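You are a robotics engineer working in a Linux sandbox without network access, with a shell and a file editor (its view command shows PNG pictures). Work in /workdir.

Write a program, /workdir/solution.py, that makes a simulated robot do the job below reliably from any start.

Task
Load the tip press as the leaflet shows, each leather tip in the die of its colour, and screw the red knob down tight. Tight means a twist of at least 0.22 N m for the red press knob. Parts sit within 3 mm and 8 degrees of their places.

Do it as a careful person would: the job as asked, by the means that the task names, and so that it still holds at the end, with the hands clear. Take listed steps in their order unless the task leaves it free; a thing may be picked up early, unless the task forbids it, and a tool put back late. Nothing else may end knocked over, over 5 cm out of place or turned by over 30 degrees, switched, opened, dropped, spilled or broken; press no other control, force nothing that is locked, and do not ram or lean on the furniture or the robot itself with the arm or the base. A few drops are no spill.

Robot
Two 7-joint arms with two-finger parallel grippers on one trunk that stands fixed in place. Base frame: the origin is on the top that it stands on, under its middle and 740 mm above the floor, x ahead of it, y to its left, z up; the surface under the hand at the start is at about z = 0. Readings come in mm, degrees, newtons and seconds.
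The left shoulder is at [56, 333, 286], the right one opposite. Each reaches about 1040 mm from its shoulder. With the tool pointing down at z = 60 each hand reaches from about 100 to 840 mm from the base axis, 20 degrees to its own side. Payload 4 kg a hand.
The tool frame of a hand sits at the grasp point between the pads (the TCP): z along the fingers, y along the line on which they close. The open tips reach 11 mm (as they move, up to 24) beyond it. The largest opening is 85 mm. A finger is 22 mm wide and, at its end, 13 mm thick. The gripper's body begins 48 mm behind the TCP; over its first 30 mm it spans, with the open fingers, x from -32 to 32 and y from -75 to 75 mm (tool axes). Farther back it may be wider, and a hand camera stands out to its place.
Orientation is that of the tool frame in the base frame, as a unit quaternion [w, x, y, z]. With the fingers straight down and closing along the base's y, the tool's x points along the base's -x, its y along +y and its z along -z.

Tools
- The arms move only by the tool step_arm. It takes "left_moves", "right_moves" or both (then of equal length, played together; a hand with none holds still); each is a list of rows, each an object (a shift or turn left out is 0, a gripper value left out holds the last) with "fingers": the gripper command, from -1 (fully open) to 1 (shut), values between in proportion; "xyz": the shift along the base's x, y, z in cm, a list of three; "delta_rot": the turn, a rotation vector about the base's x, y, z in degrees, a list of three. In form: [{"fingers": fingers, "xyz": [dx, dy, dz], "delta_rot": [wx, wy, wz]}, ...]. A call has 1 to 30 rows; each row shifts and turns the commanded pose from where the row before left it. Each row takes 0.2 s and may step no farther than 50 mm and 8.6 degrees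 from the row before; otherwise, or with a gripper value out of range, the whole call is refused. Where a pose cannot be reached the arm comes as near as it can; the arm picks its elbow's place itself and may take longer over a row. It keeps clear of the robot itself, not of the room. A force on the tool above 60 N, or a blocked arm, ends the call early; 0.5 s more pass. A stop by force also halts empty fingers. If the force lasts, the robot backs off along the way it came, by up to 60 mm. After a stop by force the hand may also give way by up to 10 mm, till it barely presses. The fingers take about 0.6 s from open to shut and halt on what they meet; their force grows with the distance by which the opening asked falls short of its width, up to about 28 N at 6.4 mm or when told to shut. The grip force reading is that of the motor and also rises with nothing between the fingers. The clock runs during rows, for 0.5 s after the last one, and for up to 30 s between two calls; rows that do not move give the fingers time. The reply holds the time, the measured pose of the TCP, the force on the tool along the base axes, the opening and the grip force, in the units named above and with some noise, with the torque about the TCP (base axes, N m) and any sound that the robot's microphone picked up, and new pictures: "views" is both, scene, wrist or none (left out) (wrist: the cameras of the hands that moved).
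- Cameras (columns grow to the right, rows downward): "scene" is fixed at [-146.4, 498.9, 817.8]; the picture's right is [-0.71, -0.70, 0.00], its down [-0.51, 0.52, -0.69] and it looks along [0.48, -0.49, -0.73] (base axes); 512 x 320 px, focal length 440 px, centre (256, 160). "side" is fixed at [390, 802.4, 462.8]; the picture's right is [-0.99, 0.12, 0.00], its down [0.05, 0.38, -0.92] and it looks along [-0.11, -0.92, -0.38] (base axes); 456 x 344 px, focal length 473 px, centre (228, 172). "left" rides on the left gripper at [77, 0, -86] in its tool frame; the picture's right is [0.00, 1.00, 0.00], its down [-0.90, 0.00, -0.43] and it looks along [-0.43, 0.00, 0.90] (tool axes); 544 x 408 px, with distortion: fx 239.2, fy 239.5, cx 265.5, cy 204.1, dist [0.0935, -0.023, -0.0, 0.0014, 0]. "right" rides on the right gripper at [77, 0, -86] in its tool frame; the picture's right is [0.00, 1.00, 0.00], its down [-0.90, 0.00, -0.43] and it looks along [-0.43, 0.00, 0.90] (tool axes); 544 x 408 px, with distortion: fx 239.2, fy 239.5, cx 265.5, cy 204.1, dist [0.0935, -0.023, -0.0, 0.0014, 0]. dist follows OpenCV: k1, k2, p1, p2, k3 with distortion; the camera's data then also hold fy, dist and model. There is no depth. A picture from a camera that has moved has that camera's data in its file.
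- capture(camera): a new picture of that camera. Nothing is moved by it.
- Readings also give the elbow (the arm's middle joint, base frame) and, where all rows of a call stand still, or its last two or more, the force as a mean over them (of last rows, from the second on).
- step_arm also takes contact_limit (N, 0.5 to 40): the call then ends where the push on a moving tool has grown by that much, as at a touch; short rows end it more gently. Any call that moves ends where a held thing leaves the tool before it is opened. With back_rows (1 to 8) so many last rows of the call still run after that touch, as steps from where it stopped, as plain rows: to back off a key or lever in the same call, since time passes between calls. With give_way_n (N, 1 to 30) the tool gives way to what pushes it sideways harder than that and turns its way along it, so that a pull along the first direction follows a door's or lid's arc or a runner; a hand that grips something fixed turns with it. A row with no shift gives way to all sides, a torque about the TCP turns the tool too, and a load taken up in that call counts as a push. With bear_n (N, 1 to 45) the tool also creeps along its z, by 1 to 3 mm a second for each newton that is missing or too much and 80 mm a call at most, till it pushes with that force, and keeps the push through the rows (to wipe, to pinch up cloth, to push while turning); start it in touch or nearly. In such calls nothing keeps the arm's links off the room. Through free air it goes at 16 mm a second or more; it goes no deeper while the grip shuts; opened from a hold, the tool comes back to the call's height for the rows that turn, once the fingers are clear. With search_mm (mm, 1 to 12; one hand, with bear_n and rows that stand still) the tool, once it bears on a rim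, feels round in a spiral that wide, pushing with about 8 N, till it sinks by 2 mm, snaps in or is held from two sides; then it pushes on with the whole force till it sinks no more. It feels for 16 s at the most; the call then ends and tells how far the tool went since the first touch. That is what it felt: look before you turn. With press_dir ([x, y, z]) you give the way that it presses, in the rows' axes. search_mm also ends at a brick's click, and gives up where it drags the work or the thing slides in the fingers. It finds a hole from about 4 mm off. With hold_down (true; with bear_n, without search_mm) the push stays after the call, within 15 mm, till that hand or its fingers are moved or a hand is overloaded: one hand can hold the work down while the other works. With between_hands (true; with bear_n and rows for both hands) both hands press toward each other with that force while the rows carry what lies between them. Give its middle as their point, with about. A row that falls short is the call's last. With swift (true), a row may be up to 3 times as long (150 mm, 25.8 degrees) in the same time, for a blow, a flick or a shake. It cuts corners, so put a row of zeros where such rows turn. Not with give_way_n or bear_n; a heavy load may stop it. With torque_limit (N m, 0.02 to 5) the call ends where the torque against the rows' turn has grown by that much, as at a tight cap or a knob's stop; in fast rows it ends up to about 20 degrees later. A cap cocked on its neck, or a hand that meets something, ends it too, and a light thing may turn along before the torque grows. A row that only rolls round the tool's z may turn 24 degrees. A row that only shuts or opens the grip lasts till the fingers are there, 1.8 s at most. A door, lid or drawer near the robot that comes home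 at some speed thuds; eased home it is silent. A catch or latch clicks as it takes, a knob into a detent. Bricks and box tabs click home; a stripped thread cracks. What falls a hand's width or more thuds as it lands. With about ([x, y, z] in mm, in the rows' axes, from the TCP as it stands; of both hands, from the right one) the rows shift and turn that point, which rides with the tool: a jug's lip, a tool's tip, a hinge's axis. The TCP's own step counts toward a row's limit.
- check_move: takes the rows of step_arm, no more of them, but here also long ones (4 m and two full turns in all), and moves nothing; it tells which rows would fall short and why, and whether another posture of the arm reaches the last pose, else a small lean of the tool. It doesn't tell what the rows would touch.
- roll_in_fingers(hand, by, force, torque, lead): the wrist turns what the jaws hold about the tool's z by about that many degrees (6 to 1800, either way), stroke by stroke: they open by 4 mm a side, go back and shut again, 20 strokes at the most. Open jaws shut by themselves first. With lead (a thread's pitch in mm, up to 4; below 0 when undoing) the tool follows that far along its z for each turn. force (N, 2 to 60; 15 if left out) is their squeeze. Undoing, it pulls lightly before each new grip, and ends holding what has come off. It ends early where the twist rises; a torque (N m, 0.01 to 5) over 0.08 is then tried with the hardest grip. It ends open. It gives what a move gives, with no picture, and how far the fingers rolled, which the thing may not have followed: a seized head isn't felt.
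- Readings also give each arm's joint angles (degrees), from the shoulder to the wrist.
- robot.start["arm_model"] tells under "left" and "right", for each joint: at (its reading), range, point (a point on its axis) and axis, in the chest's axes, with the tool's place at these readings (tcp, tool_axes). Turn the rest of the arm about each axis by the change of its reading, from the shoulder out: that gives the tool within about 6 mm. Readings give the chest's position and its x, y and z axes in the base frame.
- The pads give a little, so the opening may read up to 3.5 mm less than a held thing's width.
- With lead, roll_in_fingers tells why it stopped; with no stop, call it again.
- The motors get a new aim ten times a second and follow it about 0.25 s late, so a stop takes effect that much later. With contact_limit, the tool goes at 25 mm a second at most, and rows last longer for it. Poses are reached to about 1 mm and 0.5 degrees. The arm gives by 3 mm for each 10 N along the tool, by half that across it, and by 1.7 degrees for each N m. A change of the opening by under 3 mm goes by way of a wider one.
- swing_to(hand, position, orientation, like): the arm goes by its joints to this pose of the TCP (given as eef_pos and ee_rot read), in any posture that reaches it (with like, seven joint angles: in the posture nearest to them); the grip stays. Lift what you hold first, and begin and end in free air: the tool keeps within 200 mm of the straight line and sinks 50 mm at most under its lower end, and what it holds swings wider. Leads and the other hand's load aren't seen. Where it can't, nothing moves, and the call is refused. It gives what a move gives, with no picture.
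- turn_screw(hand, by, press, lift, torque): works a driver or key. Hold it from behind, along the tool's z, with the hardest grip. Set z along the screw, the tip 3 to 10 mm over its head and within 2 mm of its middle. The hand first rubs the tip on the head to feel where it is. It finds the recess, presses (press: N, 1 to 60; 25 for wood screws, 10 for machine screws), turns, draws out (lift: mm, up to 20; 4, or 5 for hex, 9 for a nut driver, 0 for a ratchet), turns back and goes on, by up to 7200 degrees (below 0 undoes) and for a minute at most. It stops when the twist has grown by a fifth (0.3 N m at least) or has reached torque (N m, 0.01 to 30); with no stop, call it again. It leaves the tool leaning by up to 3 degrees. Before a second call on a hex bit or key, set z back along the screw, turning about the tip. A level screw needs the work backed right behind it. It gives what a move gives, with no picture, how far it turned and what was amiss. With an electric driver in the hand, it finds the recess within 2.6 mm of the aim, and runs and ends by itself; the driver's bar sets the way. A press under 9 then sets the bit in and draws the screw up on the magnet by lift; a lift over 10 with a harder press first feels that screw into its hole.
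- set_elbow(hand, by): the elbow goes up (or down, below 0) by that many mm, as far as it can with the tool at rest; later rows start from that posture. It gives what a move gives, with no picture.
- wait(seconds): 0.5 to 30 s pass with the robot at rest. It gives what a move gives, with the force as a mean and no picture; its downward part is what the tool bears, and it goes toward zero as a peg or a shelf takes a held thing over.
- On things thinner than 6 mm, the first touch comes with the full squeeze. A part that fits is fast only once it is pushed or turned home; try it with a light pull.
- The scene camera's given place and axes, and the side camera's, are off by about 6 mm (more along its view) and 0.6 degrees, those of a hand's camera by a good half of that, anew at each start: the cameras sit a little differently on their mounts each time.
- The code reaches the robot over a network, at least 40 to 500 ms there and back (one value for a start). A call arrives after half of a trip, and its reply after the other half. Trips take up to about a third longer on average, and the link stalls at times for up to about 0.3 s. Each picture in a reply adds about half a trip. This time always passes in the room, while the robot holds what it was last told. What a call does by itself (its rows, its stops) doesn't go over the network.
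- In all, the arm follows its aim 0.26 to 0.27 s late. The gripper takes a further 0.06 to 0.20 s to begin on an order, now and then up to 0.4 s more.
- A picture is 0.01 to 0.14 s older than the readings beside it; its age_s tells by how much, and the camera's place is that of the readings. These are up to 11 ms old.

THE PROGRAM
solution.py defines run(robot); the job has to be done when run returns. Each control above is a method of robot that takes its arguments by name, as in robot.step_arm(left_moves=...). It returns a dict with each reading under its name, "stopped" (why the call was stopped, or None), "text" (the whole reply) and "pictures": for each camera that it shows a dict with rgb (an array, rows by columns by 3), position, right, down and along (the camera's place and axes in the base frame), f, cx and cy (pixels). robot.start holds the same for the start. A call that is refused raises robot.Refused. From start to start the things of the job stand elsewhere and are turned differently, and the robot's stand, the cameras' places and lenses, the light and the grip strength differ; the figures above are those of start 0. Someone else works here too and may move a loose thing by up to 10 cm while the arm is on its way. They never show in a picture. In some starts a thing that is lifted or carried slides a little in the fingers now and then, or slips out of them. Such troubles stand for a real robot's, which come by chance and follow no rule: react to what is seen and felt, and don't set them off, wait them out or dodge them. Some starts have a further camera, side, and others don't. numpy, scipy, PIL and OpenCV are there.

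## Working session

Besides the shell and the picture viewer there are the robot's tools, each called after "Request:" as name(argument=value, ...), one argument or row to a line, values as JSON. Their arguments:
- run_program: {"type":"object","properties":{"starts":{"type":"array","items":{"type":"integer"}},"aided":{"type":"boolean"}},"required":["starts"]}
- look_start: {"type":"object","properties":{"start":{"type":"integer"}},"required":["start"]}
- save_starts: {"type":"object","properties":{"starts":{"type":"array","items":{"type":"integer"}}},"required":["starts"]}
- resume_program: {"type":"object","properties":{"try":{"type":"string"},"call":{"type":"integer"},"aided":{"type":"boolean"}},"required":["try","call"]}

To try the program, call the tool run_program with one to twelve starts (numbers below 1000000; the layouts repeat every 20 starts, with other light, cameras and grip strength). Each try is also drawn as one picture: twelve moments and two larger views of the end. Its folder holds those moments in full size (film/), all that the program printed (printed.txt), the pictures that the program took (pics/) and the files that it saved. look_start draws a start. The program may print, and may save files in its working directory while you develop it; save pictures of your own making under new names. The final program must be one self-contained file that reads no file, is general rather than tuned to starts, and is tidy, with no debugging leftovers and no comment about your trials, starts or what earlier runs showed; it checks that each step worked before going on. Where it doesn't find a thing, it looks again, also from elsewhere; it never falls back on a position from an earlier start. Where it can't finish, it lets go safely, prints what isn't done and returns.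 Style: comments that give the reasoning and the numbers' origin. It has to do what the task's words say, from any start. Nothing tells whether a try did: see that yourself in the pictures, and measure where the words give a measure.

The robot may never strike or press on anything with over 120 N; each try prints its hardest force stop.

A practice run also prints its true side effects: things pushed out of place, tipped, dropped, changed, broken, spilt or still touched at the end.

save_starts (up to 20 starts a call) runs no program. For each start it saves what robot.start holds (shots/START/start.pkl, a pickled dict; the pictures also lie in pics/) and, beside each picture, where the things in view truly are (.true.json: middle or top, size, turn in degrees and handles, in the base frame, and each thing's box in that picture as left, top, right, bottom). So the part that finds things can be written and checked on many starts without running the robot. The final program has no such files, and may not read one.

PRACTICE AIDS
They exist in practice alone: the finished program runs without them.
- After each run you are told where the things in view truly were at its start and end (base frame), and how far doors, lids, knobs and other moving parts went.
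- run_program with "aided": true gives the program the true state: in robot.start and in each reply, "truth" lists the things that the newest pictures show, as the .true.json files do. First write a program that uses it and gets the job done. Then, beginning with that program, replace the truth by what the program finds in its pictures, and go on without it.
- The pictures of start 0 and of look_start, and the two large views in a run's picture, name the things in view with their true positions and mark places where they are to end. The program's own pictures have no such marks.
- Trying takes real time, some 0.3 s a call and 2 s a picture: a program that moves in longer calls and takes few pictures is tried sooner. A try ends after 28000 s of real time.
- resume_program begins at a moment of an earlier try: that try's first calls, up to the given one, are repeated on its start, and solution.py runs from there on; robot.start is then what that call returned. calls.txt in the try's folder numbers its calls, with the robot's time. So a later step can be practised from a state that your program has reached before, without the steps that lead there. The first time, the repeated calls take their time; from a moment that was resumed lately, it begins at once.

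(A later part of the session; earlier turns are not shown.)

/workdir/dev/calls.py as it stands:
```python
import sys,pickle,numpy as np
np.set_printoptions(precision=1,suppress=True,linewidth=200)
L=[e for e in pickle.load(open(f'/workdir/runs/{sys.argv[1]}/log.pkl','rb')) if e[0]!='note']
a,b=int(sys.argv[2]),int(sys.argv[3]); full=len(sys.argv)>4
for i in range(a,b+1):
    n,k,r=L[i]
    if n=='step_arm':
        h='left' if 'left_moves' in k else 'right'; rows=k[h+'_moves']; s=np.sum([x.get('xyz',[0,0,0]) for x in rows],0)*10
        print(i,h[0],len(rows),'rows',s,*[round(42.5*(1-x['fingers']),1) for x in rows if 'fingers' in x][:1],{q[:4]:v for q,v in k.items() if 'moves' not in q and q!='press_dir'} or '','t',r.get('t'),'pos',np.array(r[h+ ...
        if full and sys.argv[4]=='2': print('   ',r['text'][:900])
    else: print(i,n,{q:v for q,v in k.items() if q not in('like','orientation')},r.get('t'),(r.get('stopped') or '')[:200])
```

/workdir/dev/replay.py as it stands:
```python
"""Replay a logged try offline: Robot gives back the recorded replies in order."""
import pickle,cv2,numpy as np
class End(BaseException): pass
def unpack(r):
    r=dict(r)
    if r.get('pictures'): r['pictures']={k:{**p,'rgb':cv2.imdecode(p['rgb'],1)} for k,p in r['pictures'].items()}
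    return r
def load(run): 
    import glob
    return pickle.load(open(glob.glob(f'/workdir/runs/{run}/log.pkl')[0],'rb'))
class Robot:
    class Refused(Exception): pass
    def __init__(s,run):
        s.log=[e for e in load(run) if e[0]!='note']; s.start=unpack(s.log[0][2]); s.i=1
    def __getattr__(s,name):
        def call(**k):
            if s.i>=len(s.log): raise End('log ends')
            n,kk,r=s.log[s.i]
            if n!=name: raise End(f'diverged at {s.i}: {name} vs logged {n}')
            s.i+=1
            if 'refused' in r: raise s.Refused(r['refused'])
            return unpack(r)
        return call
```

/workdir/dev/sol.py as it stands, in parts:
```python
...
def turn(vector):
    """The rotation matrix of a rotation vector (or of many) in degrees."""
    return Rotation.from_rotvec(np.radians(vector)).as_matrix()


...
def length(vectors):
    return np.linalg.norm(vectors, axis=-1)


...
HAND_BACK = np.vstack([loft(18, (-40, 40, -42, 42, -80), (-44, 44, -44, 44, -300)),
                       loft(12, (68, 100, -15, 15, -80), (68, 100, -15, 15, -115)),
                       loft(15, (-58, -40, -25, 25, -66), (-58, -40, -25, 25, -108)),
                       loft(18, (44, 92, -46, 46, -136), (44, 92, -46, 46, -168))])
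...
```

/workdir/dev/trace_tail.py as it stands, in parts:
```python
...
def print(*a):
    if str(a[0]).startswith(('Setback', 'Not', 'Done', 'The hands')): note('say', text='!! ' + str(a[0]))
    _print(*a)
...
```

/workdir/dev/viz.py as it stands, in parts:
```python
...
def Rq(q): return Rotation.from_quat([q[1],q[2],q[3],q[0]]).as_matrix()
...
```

View /workdir/pics/a.png

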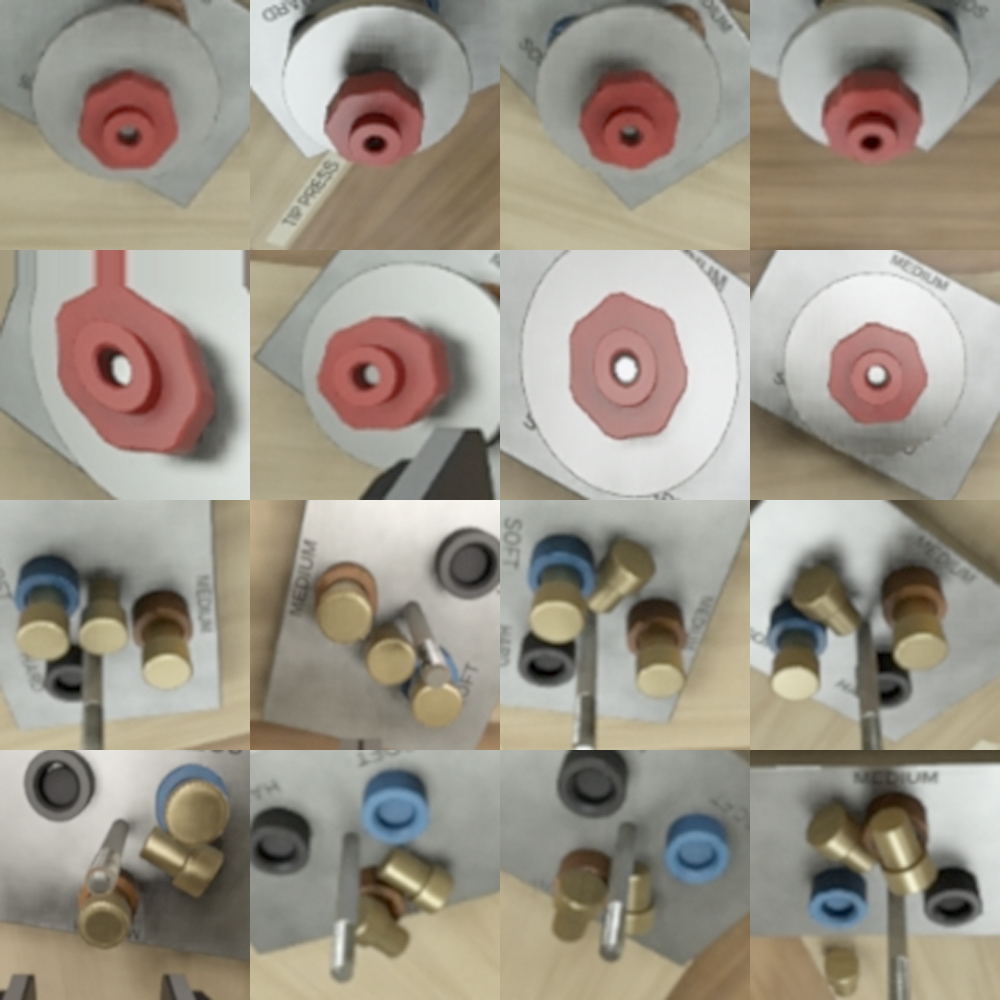

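```bash
cd /workdir/dev && cat rp.py jb.py | head -50; python3 calls.py 033_start213 996 1011 | grep -v check_move | cut -c1-150; python3 calls.py 033_start213 128 135 | grep -v check_move | cut -c1-150; python3 - <<'E'
import replay
L=[e for e in replay.load('033_start201') if e[0]!='note']
print(L[2176][2]['text'][:900])
import cv2
cv2.imwrite('../pics/a.png',replay.unpack(L[2173][2])['pictures']['left']['rgb'][...,::-1])
print({k:(p['position'].tolist() if hasattr(p['position'],'tolist') else p['position']) for k,p in L[0][2]['pictures'].items()})
E
```

```text
"""replay RUN with its own solution up to the first Setback containing TEXT; pickles the job -> /tmp/job.pkl"""
import sys,pickle,importlib.util
import replay
run,text=sys.argv[1:3]; nth=int(sys.argv[3]) if len(sys.argv)>3 else 1
src=open(f'/workdir/runs/{run}/solution.py').read().split('# ---- dev only')[0]
import types
m=types.ModuleType('sol'); sys.modules['sol']=m; exec(compile(src,'solution','exec'),m.__dict__)
class Stop(BaseException): pass
def pr(s):
    global nth
    print(s[:150])
    if text in s:
        nth-=1
        if not nth: raise Stop()
m.print=pr
R=replay.Robot(run); J=m.Job(R)
try: J.work()
except Stop: pass
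except replay.End as e: print(e)
for a in J.arms: a.robot=None; a.readings.pop('pictures',None)
pickle.dump(J,open(f'/tmp/job_{run}.pkl','wb')); print('call',R.i)
from viz import *
import sol,sys
np.set_printoptions(precision=1,suppress=True,linewidth=200)
SH={'tip':TIP,'plunger':PLUNGER,'plate':PLATE,'knob':KNOB,'base':BASE,'board':BOARD,'leaflet':LEAFLET,'':STAND}
def job(run):
    J=pickle.load(open(f'/tmp/job_{run}.pkl','rb')); S=J.scene
    for t in [*S.fixtures(),*S.loose,*J.seats,*[a.held for a in J.arms if a.held]]: t.shape=SH[t.name.split(' ')[-1]]
    for a in J.arms: a.can_follow=lambda *x: True
    return J
996 l 30 rows [ 69.5 496.9 163.4]  t 2376.4 pos [481.3 439.6 301.2] F [1.1 0.7 0.4] w 85.3 J [-19  21  -8  82   4  81  94] 
997 l 13 rows [-102.8  120.9   39.7]  t 2379.7 pos [379.5 560.5 339.9] F [ 0.2 -0.1 -0.4] w 85.3 J [-39  12  -4  87   1  81 125] 
999 r 30 rows [  24.5  470.7 -216.1]  t 2386.5 pos [404.3 -90.2 124.4] F [-0.6  0.  -0.3] w 41.5 J [ 30  31  -2 102  -4  52  58] 
1000 r 8 rows [-41.7  44.8 -23.9]  t 2388.7 pos [362.2 -45.1 100.2] F [0.1 0.4 0.3] w 41.5 J [ 37  33  -3 104  -5  48  50] 
1001 capture {'camera': 'right'} None 
1002 r 3 rows [  0.6   4.3 -14.7]  t 2390.2 pos [363.6 -41.3  85.4] F [-0.4  0.4  0.8] w 41.5 J [ 37  35  -2 104  -6  47  47] 
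1003 r 7 rows [ -0.8   0.5 -22.9] {'cont': 4.0} t 2392.2 pos [363.  -40.7  62.1] F [ 0.  -0.8 -0.1] w 41.5 J [ 37  38  -3 105  -6  42  48] 
1004 r 3 rows [-0.2 -0.1 -3.6] {'cont': 4.0} t 2393.5 pos [363.3 -40.7  58.7] F [0.2 0.  0.5] w 41.5 J [ 37  38  -3 105  -6  43  48] 
1005 r 4 rows [-0.5 -0.1 -3.2] {'cont': 4.0} t 2394.9 pos [362.5 -41.   56.1] F [0.5 1.1 0. ] w 41.5 J [ 37  38  -3 106  -6  41  48] 
1006 r 2 rows [ 0.3  0.2 -0.6] {'cont': 4.0} t 2396.0 pos [362.6 -40.1  55.3] F [ 0.1  0.1 -0.4] w 41.5 J [ 38  38  -3 105  -6  42  47] 
1007 r 2 rows [ 0.2 -0.7  0.2] {'cont': 4.0} t 2397.0 pos [362.4 -41.5  55. ] F [-0.6 -0.1 -0.5] w 41.5 J [ 37  38  -3 106  -6  41  48] 
1008 r 2 rows [0.4 0.7 0.5] {'cont': 4.0} t 2398.1 pos [363.7 -40.2  56. ] F [-0.4 -0.3 -0.7] w 41.5 J [ 37  39  -3 105  -6  43  47] 
1009 r 1 rows [0 0 0] 0.0  t 2399.3 pos [360.8 -39.9  56.7] F [-4.6  1.6  2.2] w 24.7 J [ 38  38  -3 105  -6  42  47] 
1010 r 6 rows [ 2.  -0.9 43.8]  t 2400.9 pos [364.7 -42.1  92.9] F [0.5 0.3 0.4] w 0.3 J [ 37  34  -3 104  -6  47  46]  the held thing left the tool;
1011 r 5 rows [ 0.  0. 30.] {'cont': 15} t 2403.0 pos [364.8 -42.3 123. ] F [-1.2 -0.7  0.2] w 0.3 J [ 37  31  -3 102  -5  52  46] 
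128 capture {'camera': 'left'} None 
129 l 3 rows [ -1.7   1.8 -15. ]  t 318.1 pos [384.8 -17.1  88.7] F [-0.5  0.5  0.2] w 0.0 J [44 37 -4 98  3 45 21] 
130 l 7 rows [ -0.3  -0.5 -22.4] {'cont': 4.0} t 320.2 pos [384.9 -17.4  67.1] F [-0.2  0.6  0. ] w 0.0 J [44 40 -4 99  3 42 20] 
131 l 4 rows [-0.4 -0.3 -4.8] {'cont': 4.0} t 321.6 pos [384.  -17.4  61.4] F [-1.2 -0.6 -0.1] w 0.0 J [44 40 -4 99  3 41 20] 
132 l 3 rows [ 0.5 -0.3 -2.1] {'cont': 4.0} t 322.8 pos [385.4 -17.8  60.5] F [ 1.2  0.2 -0.3] w 0.0 J [44 40 -4 99  3 40 21] 
133 l 2 rows [-0.9  0.1 -1.2] {'cont': 4.0} t 323.9 pos [384.6 -17.9  59.6] F [-0.1  0.1  0.2] w 0.0 J [44 40 -4 99  3 41 20] 
134 l 28 rows [ 26.2 -22.8  -0. ] {'bear': 3.0} t 330.1 pos [410.1 -39.7  48.8] F [-1.5 -0.2  2.8] w 0.0 J [44 44 -4 92  3 44 21] 
135 l 6 rows [ 0.1  0.1 45. ]  t 332.0 pos [409.9 -39.4  92.9] F [-0.1  0.2 -0.5] w 0.0 J [44 40 -4 91  3 49 21] 
t: 4966.2
left_eef_pos: [387.7, 549.8, 206.3]
left_ee_rot: [0.188, 0.981, -0.041, 0.036]
left_ft_force: [-1.0, 1.7, -1.0]
left_torque: [-0.15, -0.12, 0.04]
left_gripper_width: 85.0
left_grip_force: 0.1
left_joint angles: [-50.2, 27.2, -4.1, 95.1, -16.2, 72.4, 58.0]
left_elbow: [179.6, 480.6, 660.4]
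right_eef_pos: [379.6, -560.4, 340.0]
right_ee_rot: [0.0, 0.708, 0.707, 0.0]
right_ft_force: [0.4, 0.6, 0.0]
right_torque: [-0.02, 0.04, -0.03]
right_gripper_width: 85.2
right_grip_force: 0.1
right_joint angles: [-36.7, 11.5, -1.0, 87.4, 0.2, 81.2, 125.6]
right_elbow: [124.1, -386.7, 697.9]
left joints allow a turn about the tool's z of: [200.0, -280.0]
chest position: [0.0, -0.3, 285.7]
chest axes: [[1.0, -0.0005, 0.0], [0.0005, 1.0, -0.0001], [0.0, 0.0001, 1.0]]
stops so far: 1
stopped in row 26 (left hand): the arm was blocked (hand on something outside); the commanded pose is now the measu
{'scene': [45.1, -508.7, 853.6], 'right': [373.7, -303.5, 362.3], 'left': [288.9, 88.7, 444.4], 'side': [415.5, 676.1, 488.9]}
```

```bash
cd /workdir && ls runs/033_start201/film | tail -4; python3 - <<'E'
import cv2,numpy as np,glob
a=cv2.imread('pics/a.png'); f=cv2.imread('runs/033_start201/film.png')[600:,:]
cv2.imwrite('pics/b.png',np.hstack([cv2.resize(a,(533,400)),f]))
E
```

```text
08_3076s.png
09_3802s.png
10_4443s.png
11_4966s.png
```

View /workdir/pics/b.png

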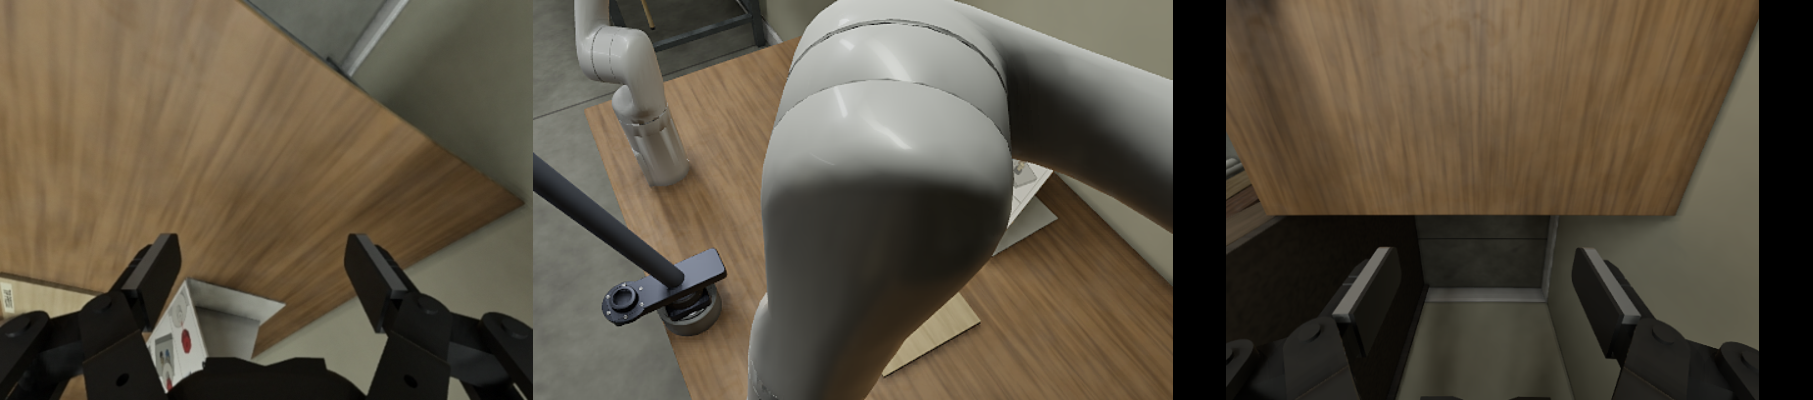

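```bash
cd /workdir/dev && python3 - <<'E'
from viz import *
import replay,glob,pickle
np.set_printoptions(precision=0,suppress=True,linewidth=200)
L=[e for e in replay.load('033_start201') if e[0]!='note']
r=L[2174][2]; p=np.array(r['left_eef_pos']); A=Rq(r['left_ee_rot']); cam=np.array(L[0][2]['pictures']['side']['position'])
for i,row in enumerate(L[2176][1]['left_moves'],1):
    p=p+10*np.array(row['xyz']); A=turn(row.get('delta_rot',[0,0,0]))@A
    H=HAND_BACK@A.T+p
    if i%2==0: print(i,p,'x',np.round(A[:,0]*100),'z',np.round(A[:,2]*100),'gap to side cam',round(length(H-cam).min()),'ymax',round(H[:,1].max()),'xmax',round(H[:,0].max()))
print(L[2176][2]['left_eef_pos'],Rq(L[2176][2]['left_ee_rot'])[:,0]*100)
P=[]
for f in sorted(glob.glob('../shots/*/start.pkl')):
    s=pickle.load(open(f,'rb'))
    if 'side' in s['pictures']: P.append(np.round(s['pictures']['side']['position']).astype(int).tolist())
print(P)
E
grep -l "blocked" ../runs/*/printed.txt
```

```text
2 [443. 532. 178.] x [-48.  84. -26.] z [ 13. -23. -97.] gap to side cam 38 ymax 670 xmax 489
4 [441. 531. 186.] x [-29.  92. -25.] z [ 12. -22. -97.] gap to side cam 36 ymax 669 xmax 483
6 [440. 532. 195.] x [ -9.  97. -23.] z [ 12. -22. -97.] gap to side cam 36 ymax 663 xmax 476
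8 [437. 532. 204.] x [ 11.  97. -20.] z [ 11. -22. -97.] gap to side cam 37 ymax 662 xmax 479
10 [435. 533. 212.] x [ 31.  93. -17.] z [ 10. -21. -97.] gap to side cam 38 ymax 667 xmax 493
12 [432. 534. 221.] x [ 50.  86. -13.] z [  9. -20. -97.] gap to side cam 36 ymax 668 xmax 505
14 [430. 535. 229.] x [67. 74. -9.] z [  9. -19. -98.] gap to side cam 30 ymax 665 xmax 513
16 [426. 536. 238.] x [80. 59. -5.] z [  8. -18. -98.] gap to side cam 31 ymax 658 xmax 517
18 [423. 538. 248.] x [91. 41. -0.] z [  7. -17. -98.] gap to side cam 39 ymax 647 xmax 516
20 [419. 539. 257.] x [98. 22.  3.] z [  6. -16. -99.] gap to side cam 50 ymax 639 xmax 515
22 [416. 541. 265.] x [100.   2.   6.] z [  6. -15. -99.] gap to side cam 58 ymax 629 xmax 511
24 [411. 543. 275.] x [ 98. -20.   7.] z [  5. -13. -99.] gap to side cam 62 ymax 634 xmax 508
26 [407. 546. 284.] x [ 92. -39.   8.] z [  4. -11. -99.] gap to side cam 61 ymax 637 xmax 504
28 [403. 548. 294.] x [ 81. -58.   8.] z [  3. -10. -99.] gap to side cam 57 ymax 638 xmax 500
30 [398. 550. 304.] x [ 68. -73.   7.] z [   3.   -8. -100.] gap to side cam 55 ymax 636 xmax 491
[387.7, 549.8, 206.3] [99. -7.  9.]
[[390, 802, 463], [71, 702, 413], [138, 773, 389], [-452, -457, 396], [-383, -472, 435], [94, -723, 477], [-85, -236, 1007], [82, -214, 973], [140, -706, 359], [-501, 1320, 471], [476, -688, 433], [226, -784, 317], [604, -746, 433], [136, -852, 357], [153, -880, 456], [-249, -363, 914], [-199, 1024, 462], [-361, -638, 386], [349, 721, 322], [-1, 695, 330]]
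../runs/033_start201/printed.txt
```

```bash
cd /workdir; ls; ls dev src; wc -l src/*; cat build.sh
```

```text
build.sh
dev
dumplog.py
explore_lib.py
mont.py
pics
runs
shots
solution.py
src
start0
truthlist.py
dev:
S0.pkl
arm0.py
cache
cal20.pkl
calls.py
cand.pkl
checks.py
collect_tail.py
data.py
data2.py
data3.py
data4.py
data5.py
data6.py
ed.py
fit0.py
fit1.py
good_030.py
jb.py
kin.py
log_tail.py
o1.txt
o2.txt
preset_tail.py
probe_tail.py
replay.py
rp.py
sab_tail.py
show.py
sol.py
src_030
t1.py
t10.py
t11.py
t12.py
t13.py
t14.py
t15.py
t16.py
t17.py
t18.py
t19.py
t2.py
t20.py
t21.py
t22.py
t23.py
t24.py
t25.py
t26.py
t27.py
t28.py
t29.py
t3.py
t30.py
t31.py
t32.py
t33.py
t34.py
t35.py
t36.py
t37.py
t4.py
t40.py
t41.py
t42.py
t5.py
t6.py
t7.py
t8.py
t9.py
t_col.py
t_kin.py
trace_tail.py
viz.py

src:
00_head.py
10_shapes.py
20_view.py
30_find.py
40_arm.py
50_plan.py
55_grasp.py
60_job.py
70_run.py
   52 src/00_head.py
  205 src/10_shapes.py
  169 src/20_view.py
  330 src/30_find.py
  177 src/40_arm.py
  125 src/50_plan.py
  180 src/55_grasp.py
  557 src/60_job.py
    9 src/70_run.py
 1804 total
#!/bin/bash
# dev: concatenate src into solution.py (+ optional dev tail)
cd /workdir; cat src/*.py "$@" > solution.py; cat src/*.py > dev/sol.py
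```

```bash
cd /workdir; cat src/00_head* src/10_shapes*
```

```text
"""Load the tip press and screw its knob down.

The leaflet's order is: each tip into the die of its colour, a plunger shank down on each tip, the
plate hub up over the stud, the knob on top. Everything is found with the two hand cameras, by
fitting the edges of known shapes to their pictures. Each part is looked at closely before it is
taken, measured again in the fingers, and looked at once more where it was put.

Lengths are in mm, angles in degrees, in the robot's base frame unless said otherwise.
"""
import itertools

import cv2
import numpy as np
from scipy.spatial.transform import Rotation

X, Y, UP = np.eye(3)


class Setback(Exception):
    """A step did not go as planned; it may work after a fresh look."""

    def __init__(self, reason, attempts=1):
        super().__init__(reason)
        self.attempts = attempts  # how many of the step's attempts it uses up


def turn(vector):
    """The rotation matrix of a rotation vector (or of many) in degrees."""
    return Rotation.from_rotvec(np.radians(vector)).as_matrix()


def turn_vector(matrix):
    return np.degrees(Rotation.from_matrix(matrix).as_rotvec())


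def length(vectors):
    return np.linalg.norm(vectors, axis=-1)


def unit(vectors):
    return vectors / (length(vectors)[..., None] + 1e-12)


def angle_between(a, b):
    return np.degrees(np.arctan2(length(np.cross(a, b)), np.sum(a * b, axis=-1)))


def heading(degrees):
    a = np.radians(degrees)
    return np.stack([np.cos(a), np.sin(a), np.zeros_like(a)], axis=-1)


# ---------------------------------------------------------------------------------------------
# Shapes. The sizes were measured from close pictures; z is up from a thing's underside.
# ---------------------------------------------------------------------------------------------


class Tube:
    """A piece along z: round, or else with so many flat sides, and with a bore if inner > 0."""

    def __init__(self, outer, low, high, inner=0.0, at=(0.0, 0.0), sides=0):
        self.outer, self.inner, self.low, self.high, self.sides = outer, inner, low, high, sides
        self.at = np.array([at[0], at[1], 0.0])
        self.core = outer * np.cos(np.pi / sides) if sides else outer

    def ring(self, radius, spacing):
        return self.at + radius * heading(np.linspace(0, 360, max(12, int(2 * np.pi * radius / spacing)),
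                                                      endpoint=False))

    def edges(self, spacing):
        """Points on the rims and the steps from each point to the next."""
        rims = []
        for radius in [self.outer] * (not self.sides) + [self.inner] * (self.inner > 0):
            ring = self.ring(radius, spacing)
            rims.append((ring, (np.roll(ring, -1, 0) - np.roll(ring, 1, 0)) / 2))
        corners = self.at + self.outer * heading((np.arange(self.sides + 1) + 0.5) * 360 / max(self.sides, 1))
        rims += [line(a, b, spacing) for a, b in zip(corners, corners[1:])]
        return [(points + z * UP, steps) for points, steps in rims for z in (self.low, self.high)]

    def outline(self, eye, spacing):
        """The two straight lines along which a round wall turns out of sight."""
        if self.sides:
            return []
        to = (eye - self.at)[:2]
        facing = np.degrees(np.arctan2(to[1], to[0]))
        half = np.degrees(np.arccos(min(1.0, self.outer / (length(to) + 1e-9))))
        feet = self.at + self.outer * heading(np.array([facing - half, facing + half]))
        return [line(foot + self.low * UP, foot + self.high * UP, spacing) for foot in feet]

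    def hides(self, points, rays, margin):
        rise = np.where(np.abs(rays[:, 2]) < 1e-9, 1e-9, rays[:, 2])
        a, b = (self.low - margin - points[:, 2]) / rise, (self.high + margin - points[:, 2]) / rise
        enter, leave = np.maximum(np.minimum(a, b), 0), np.minimum(np.maximum(a, b), 1)
        start, way = (points - self.at)[:, :2], rays[:, :2]
        nearest = np.clip(-np.sum(start * way, 1) / (np.sum(way * way, 1) + 1e-9), enter, leave)
        closest, first, last = (length(start + way * t[:, None]) for t in (nearest, enter, leave))
        return ((leave > enter) & (closest < self.core + margin)
                & (np.maximum(first, last) > self.inner - margin - 9 * (self.inner == 0)))

    def distance(self, points):
        out = np.hypot(points[..., 0] - self.at[0], points[..., 1] - self.at[1]) - self.outer
        over = np.maximum(self.low - points[..., 2], points[..., 2] - self.high)
        return np.hypot(np.maximum(out, 0), np.maximum(over, 0)) + np.minimum(np.maximum(out, over), 0)


class Block:
    """A box between two corners."""

    def __init__(self, low, high):
        self.low, self.high = np.array(low, float), np.array(high, float)
        self.corners = np.array(list(itertools.product(*zip(self.low, self.high))))

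    def edges(self, spacing):
        return [line(a, b, spacing) for a, b in itertools.combinations(self.corners, 2)
                if np.count_nonzero(a != b) == 1]

    def outline(self, eye, spacing):
        return []

    def hides(self, points, rays, margin):
        rays = np.where(np.abs(rays) < 1e-9, 1e-9, rays)
        a, b = (self.low - margin - points) / rays, (self.high + margin - points) / rays
        return np.maximum(np.minimum(a, b).max(1), 0) < np.minimum(np.maximum(a, b).min(1), 1)

    def distance(self, points):
        out = np.maximum(self.low - points, points - self.high)
        return length(np.maximum(out, 0)) + np.minimum(out.max(-1), 0)


def line(a, b, spacing):
    n = max(2, int(length(b - a) / spacing))
    return a + np.outer((np.arange(n) + 0.5) / n, b - a), np.tile((b - a) / n, (n, 1))


class Shape:
    """Pieces that move as one, with their edges sampled about every `spacing` mm.

    The bulk takes up room as well, but its edges are not looked for."""

    def __init__(self, spacing, *pieces, bulk=()):
        self.spacing, self.pieces, self.solids = spacing, pieces, (*pieces, *bulk)
        self.edges = [edge for piece in pieces for edge in piece.edges(spacing)]
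        self.points = np.vstack([points for points, _ in self.edges])
        self.middle = (self.points.min(0) + self.points.max(0)) / 2
        self.height = self.points[:, 2].max()
        self.radius = length(self.points[:, :2]).max()
        self.size = length(self.points - self.middle).max()
        extent = np.vstack([self.points, *(block.corners for block in bulk)])
        self.bounds = Block(extent.min(0), extent.max(0)).corners


BOARD_TOP = 9.0
BASE_TOP, DIE_TOP, STUD_TOP = 16.0, 29.0, 85.0
DIES = 28.5 * heading(np.array([90.0, 210.0, 330.0]))

TIP = Shape(1.2, Tube(7.0, 0, 8))
PLUNGER = Shape(1.5, Tube(7.0, 0, 17.5), Tube(9.5, 17.5, 28))
PLATE = Shape(2.5, Tube(39.0, 0, 6.7, inner=4.6), Tube(12.8, 6.7, 20, inner=4.6))
KNOB = Shape(1.5, Tube(12.5, 0, 9, inner=4.2), Tube(20.6, 9, 21, inner=4.2, sides=8))
BASE = Shape(2.5, Block((-70, -52, 0), (70, 52, BASE_TOP)), Tube(4.0, BASE_TOP, STUD_TOP),
             *(Tube(12.5, BASE_TOP, DIE_TOP, inner=7.5, at=die) for die in DIES))
BOARD = Shape(6.0, Block((-200, -95, 0), (200, 95, BOARD_TOP)))
# The leaflet is an A3 sheet that leans back on a prop; its lower edge is just off the table.
LEAFLET = Shape(6.0, Block((0, -210, 0), (0.5, 210, 297)), bulk=[Block((0, -210, -5), (170, 210, 297))])
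LEAFLET_LEAN, LEAFLET_FOOT = 30.0, 4.0
# What the robot itself has standing on the table: the trunk's foot, bracket and pole, and the
# columns of the two arms.
STAND = Shape(20.0, Tube(51, 0, 52), Tube(44, 52, 84), Block((-118, -30, 84), (73, 30, 106)),
              Block((-130, -18, 106), (17, 18, 900)),
              Tube(50, 0, 340, at=(60, 330)), Tube(50, 0, 340, at=(60, -330)))


class Thing:
    """A shape at a place (of its origin) with its axes as the columns of a matrix."""

    def __init__(self, shape, place, axes=np.eye(3), name=""):
        self.shape, self.name = shape, name
        self.place, self.axes = np.array(place, float), np.array(axes, float)
        self.support = self.evidence = self.seen = 0.0

    @classmethod
    def around(cls, shape, middle, axes, name=""):
        return cls(shape, middle - axes @ shape.middle, axes, name)

    def copy(self):
        return Thing(self.shape, self.place, self.axes, self.name)

    @property
    def axis(self):
        return self.axes[:, 2]

    @property
    def middle(self):
        return self.world(self.shape.middle)

    def world(self, points):
        return points @ self.axes.T + self.place

    def local(self, points):
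        return (points - self.place) @ self.axes

    def edges(self, eye):
        """Edge points as seen from the eye, hidden ones too, and the steps along the edges."""
        shape = self.shape
        edges = shape.edges + [edge for piece in shape.pieces
                               for edge in piece.outline(self.local(eye), shape.spacing)]
        return self.world(np.vstack([e[0] for e in edges])), np.vstack([e[1] for e in edges]) @ self.axes.T

    def hides(self, points, eye, margin=-0.25):
        """Which points it covers; the default margin lets its own surface show."""
        hidden = np.zeros(len(points), bool)
        rays = eye - points
        near = length(np.cross(unit(rays), self.middle - eye)) < self.shape.size + 2 * abs(margin)
        if near.any():
            points, rays = self.local(points[near]), rays[near] @ self.axes
            hidden[near] = np.any([piece.hides(points, rays, margin) for piece in self.shape.pieces], 0)
        return hidden

    def distance(self, points):
        points = self.local(points)
        return np.min([piece.distance(points) for piece in self.shape.solids], 0)


def finger_reach(opening):
    """How far the finger tips reach beyond the TCP: they swing on an arc, from 11 mm when open
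    to 24.4 mm when nearly shut."""
    return np.interp(opening, [0, 14, 25, 40, 55, 70, 85], [24.4, 24.3, 23.8, 22.3, 19.8, 16.2, 11.0])


def loft(spacing, front, back):
    """Points on the skin between two rectangles, each given as (x0, x1, y0, y1, z)."""
    ends = [np.array([[x0, y0, z], [x1, y1, z]], float) for x0, x1, y0, y1, z in (front, back)]
    sizes = [max(abs(end[1, i] - end[0, i]) for end in ends) for i in (0, 1)] + [length(ends[0] - ends[1]).max()]
    steps = [np.linspace(0, 1, int(size / spacing) + 2) for size in sizes]
    grid = np.stack(np.meshgrid(*steps), -1).reshape(-1, 3)
    grid = grid[np.any((grid == 0) | (grid == 1), 1)]
    a, b = (end[0] + grid * (end[1] - end[0]) for end in ends)
    return a + grid[:, 2:] * (b - a)


def gripper_pieces(opening):
    """Pads, inner links, outer links and palm as convex clouds of points in the tool frame."""
    reach, half = finger_reach(opening), opening / 2
    finger = [loft(4.5, (-11, 11, half, half + 13, reach), (-11, 11, half, half + 13, reach - 40)),
              loft(8, (-16, 16, half, half + 26, reach - 40), (-19.5, 19.5, 4, 45, -72)),
              loft(12, (-14, 14, 58, 75, -28), (-14, 14, 40, 75, -75))]
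    return (finger + [piece * [1, -1, 1] for piece in finger]
            + [loft(12, (-33, 33, -42, 42, -54), (-38, 38, -45, 45, -80))])


# The rest of the hand: its body, the camera on its stalk, a box opposite, the wrist and its sensor.
HAND_BACK = np.vstack([loft(18, (-40, 40, -42, 42, -80), (-44, 44, -44, 44, -300)),
                       loft(12, (68, 100, -15, 15, -80), (68, 100, -15, 15, -115)),
                       loft(15, (-58, -40, -25, 25, -66), (-58, -40, -25, 25, -108)),
                       loft(18, (44, 92, -46, 46, -136), (44, 92, -46, 46, -168))])
```

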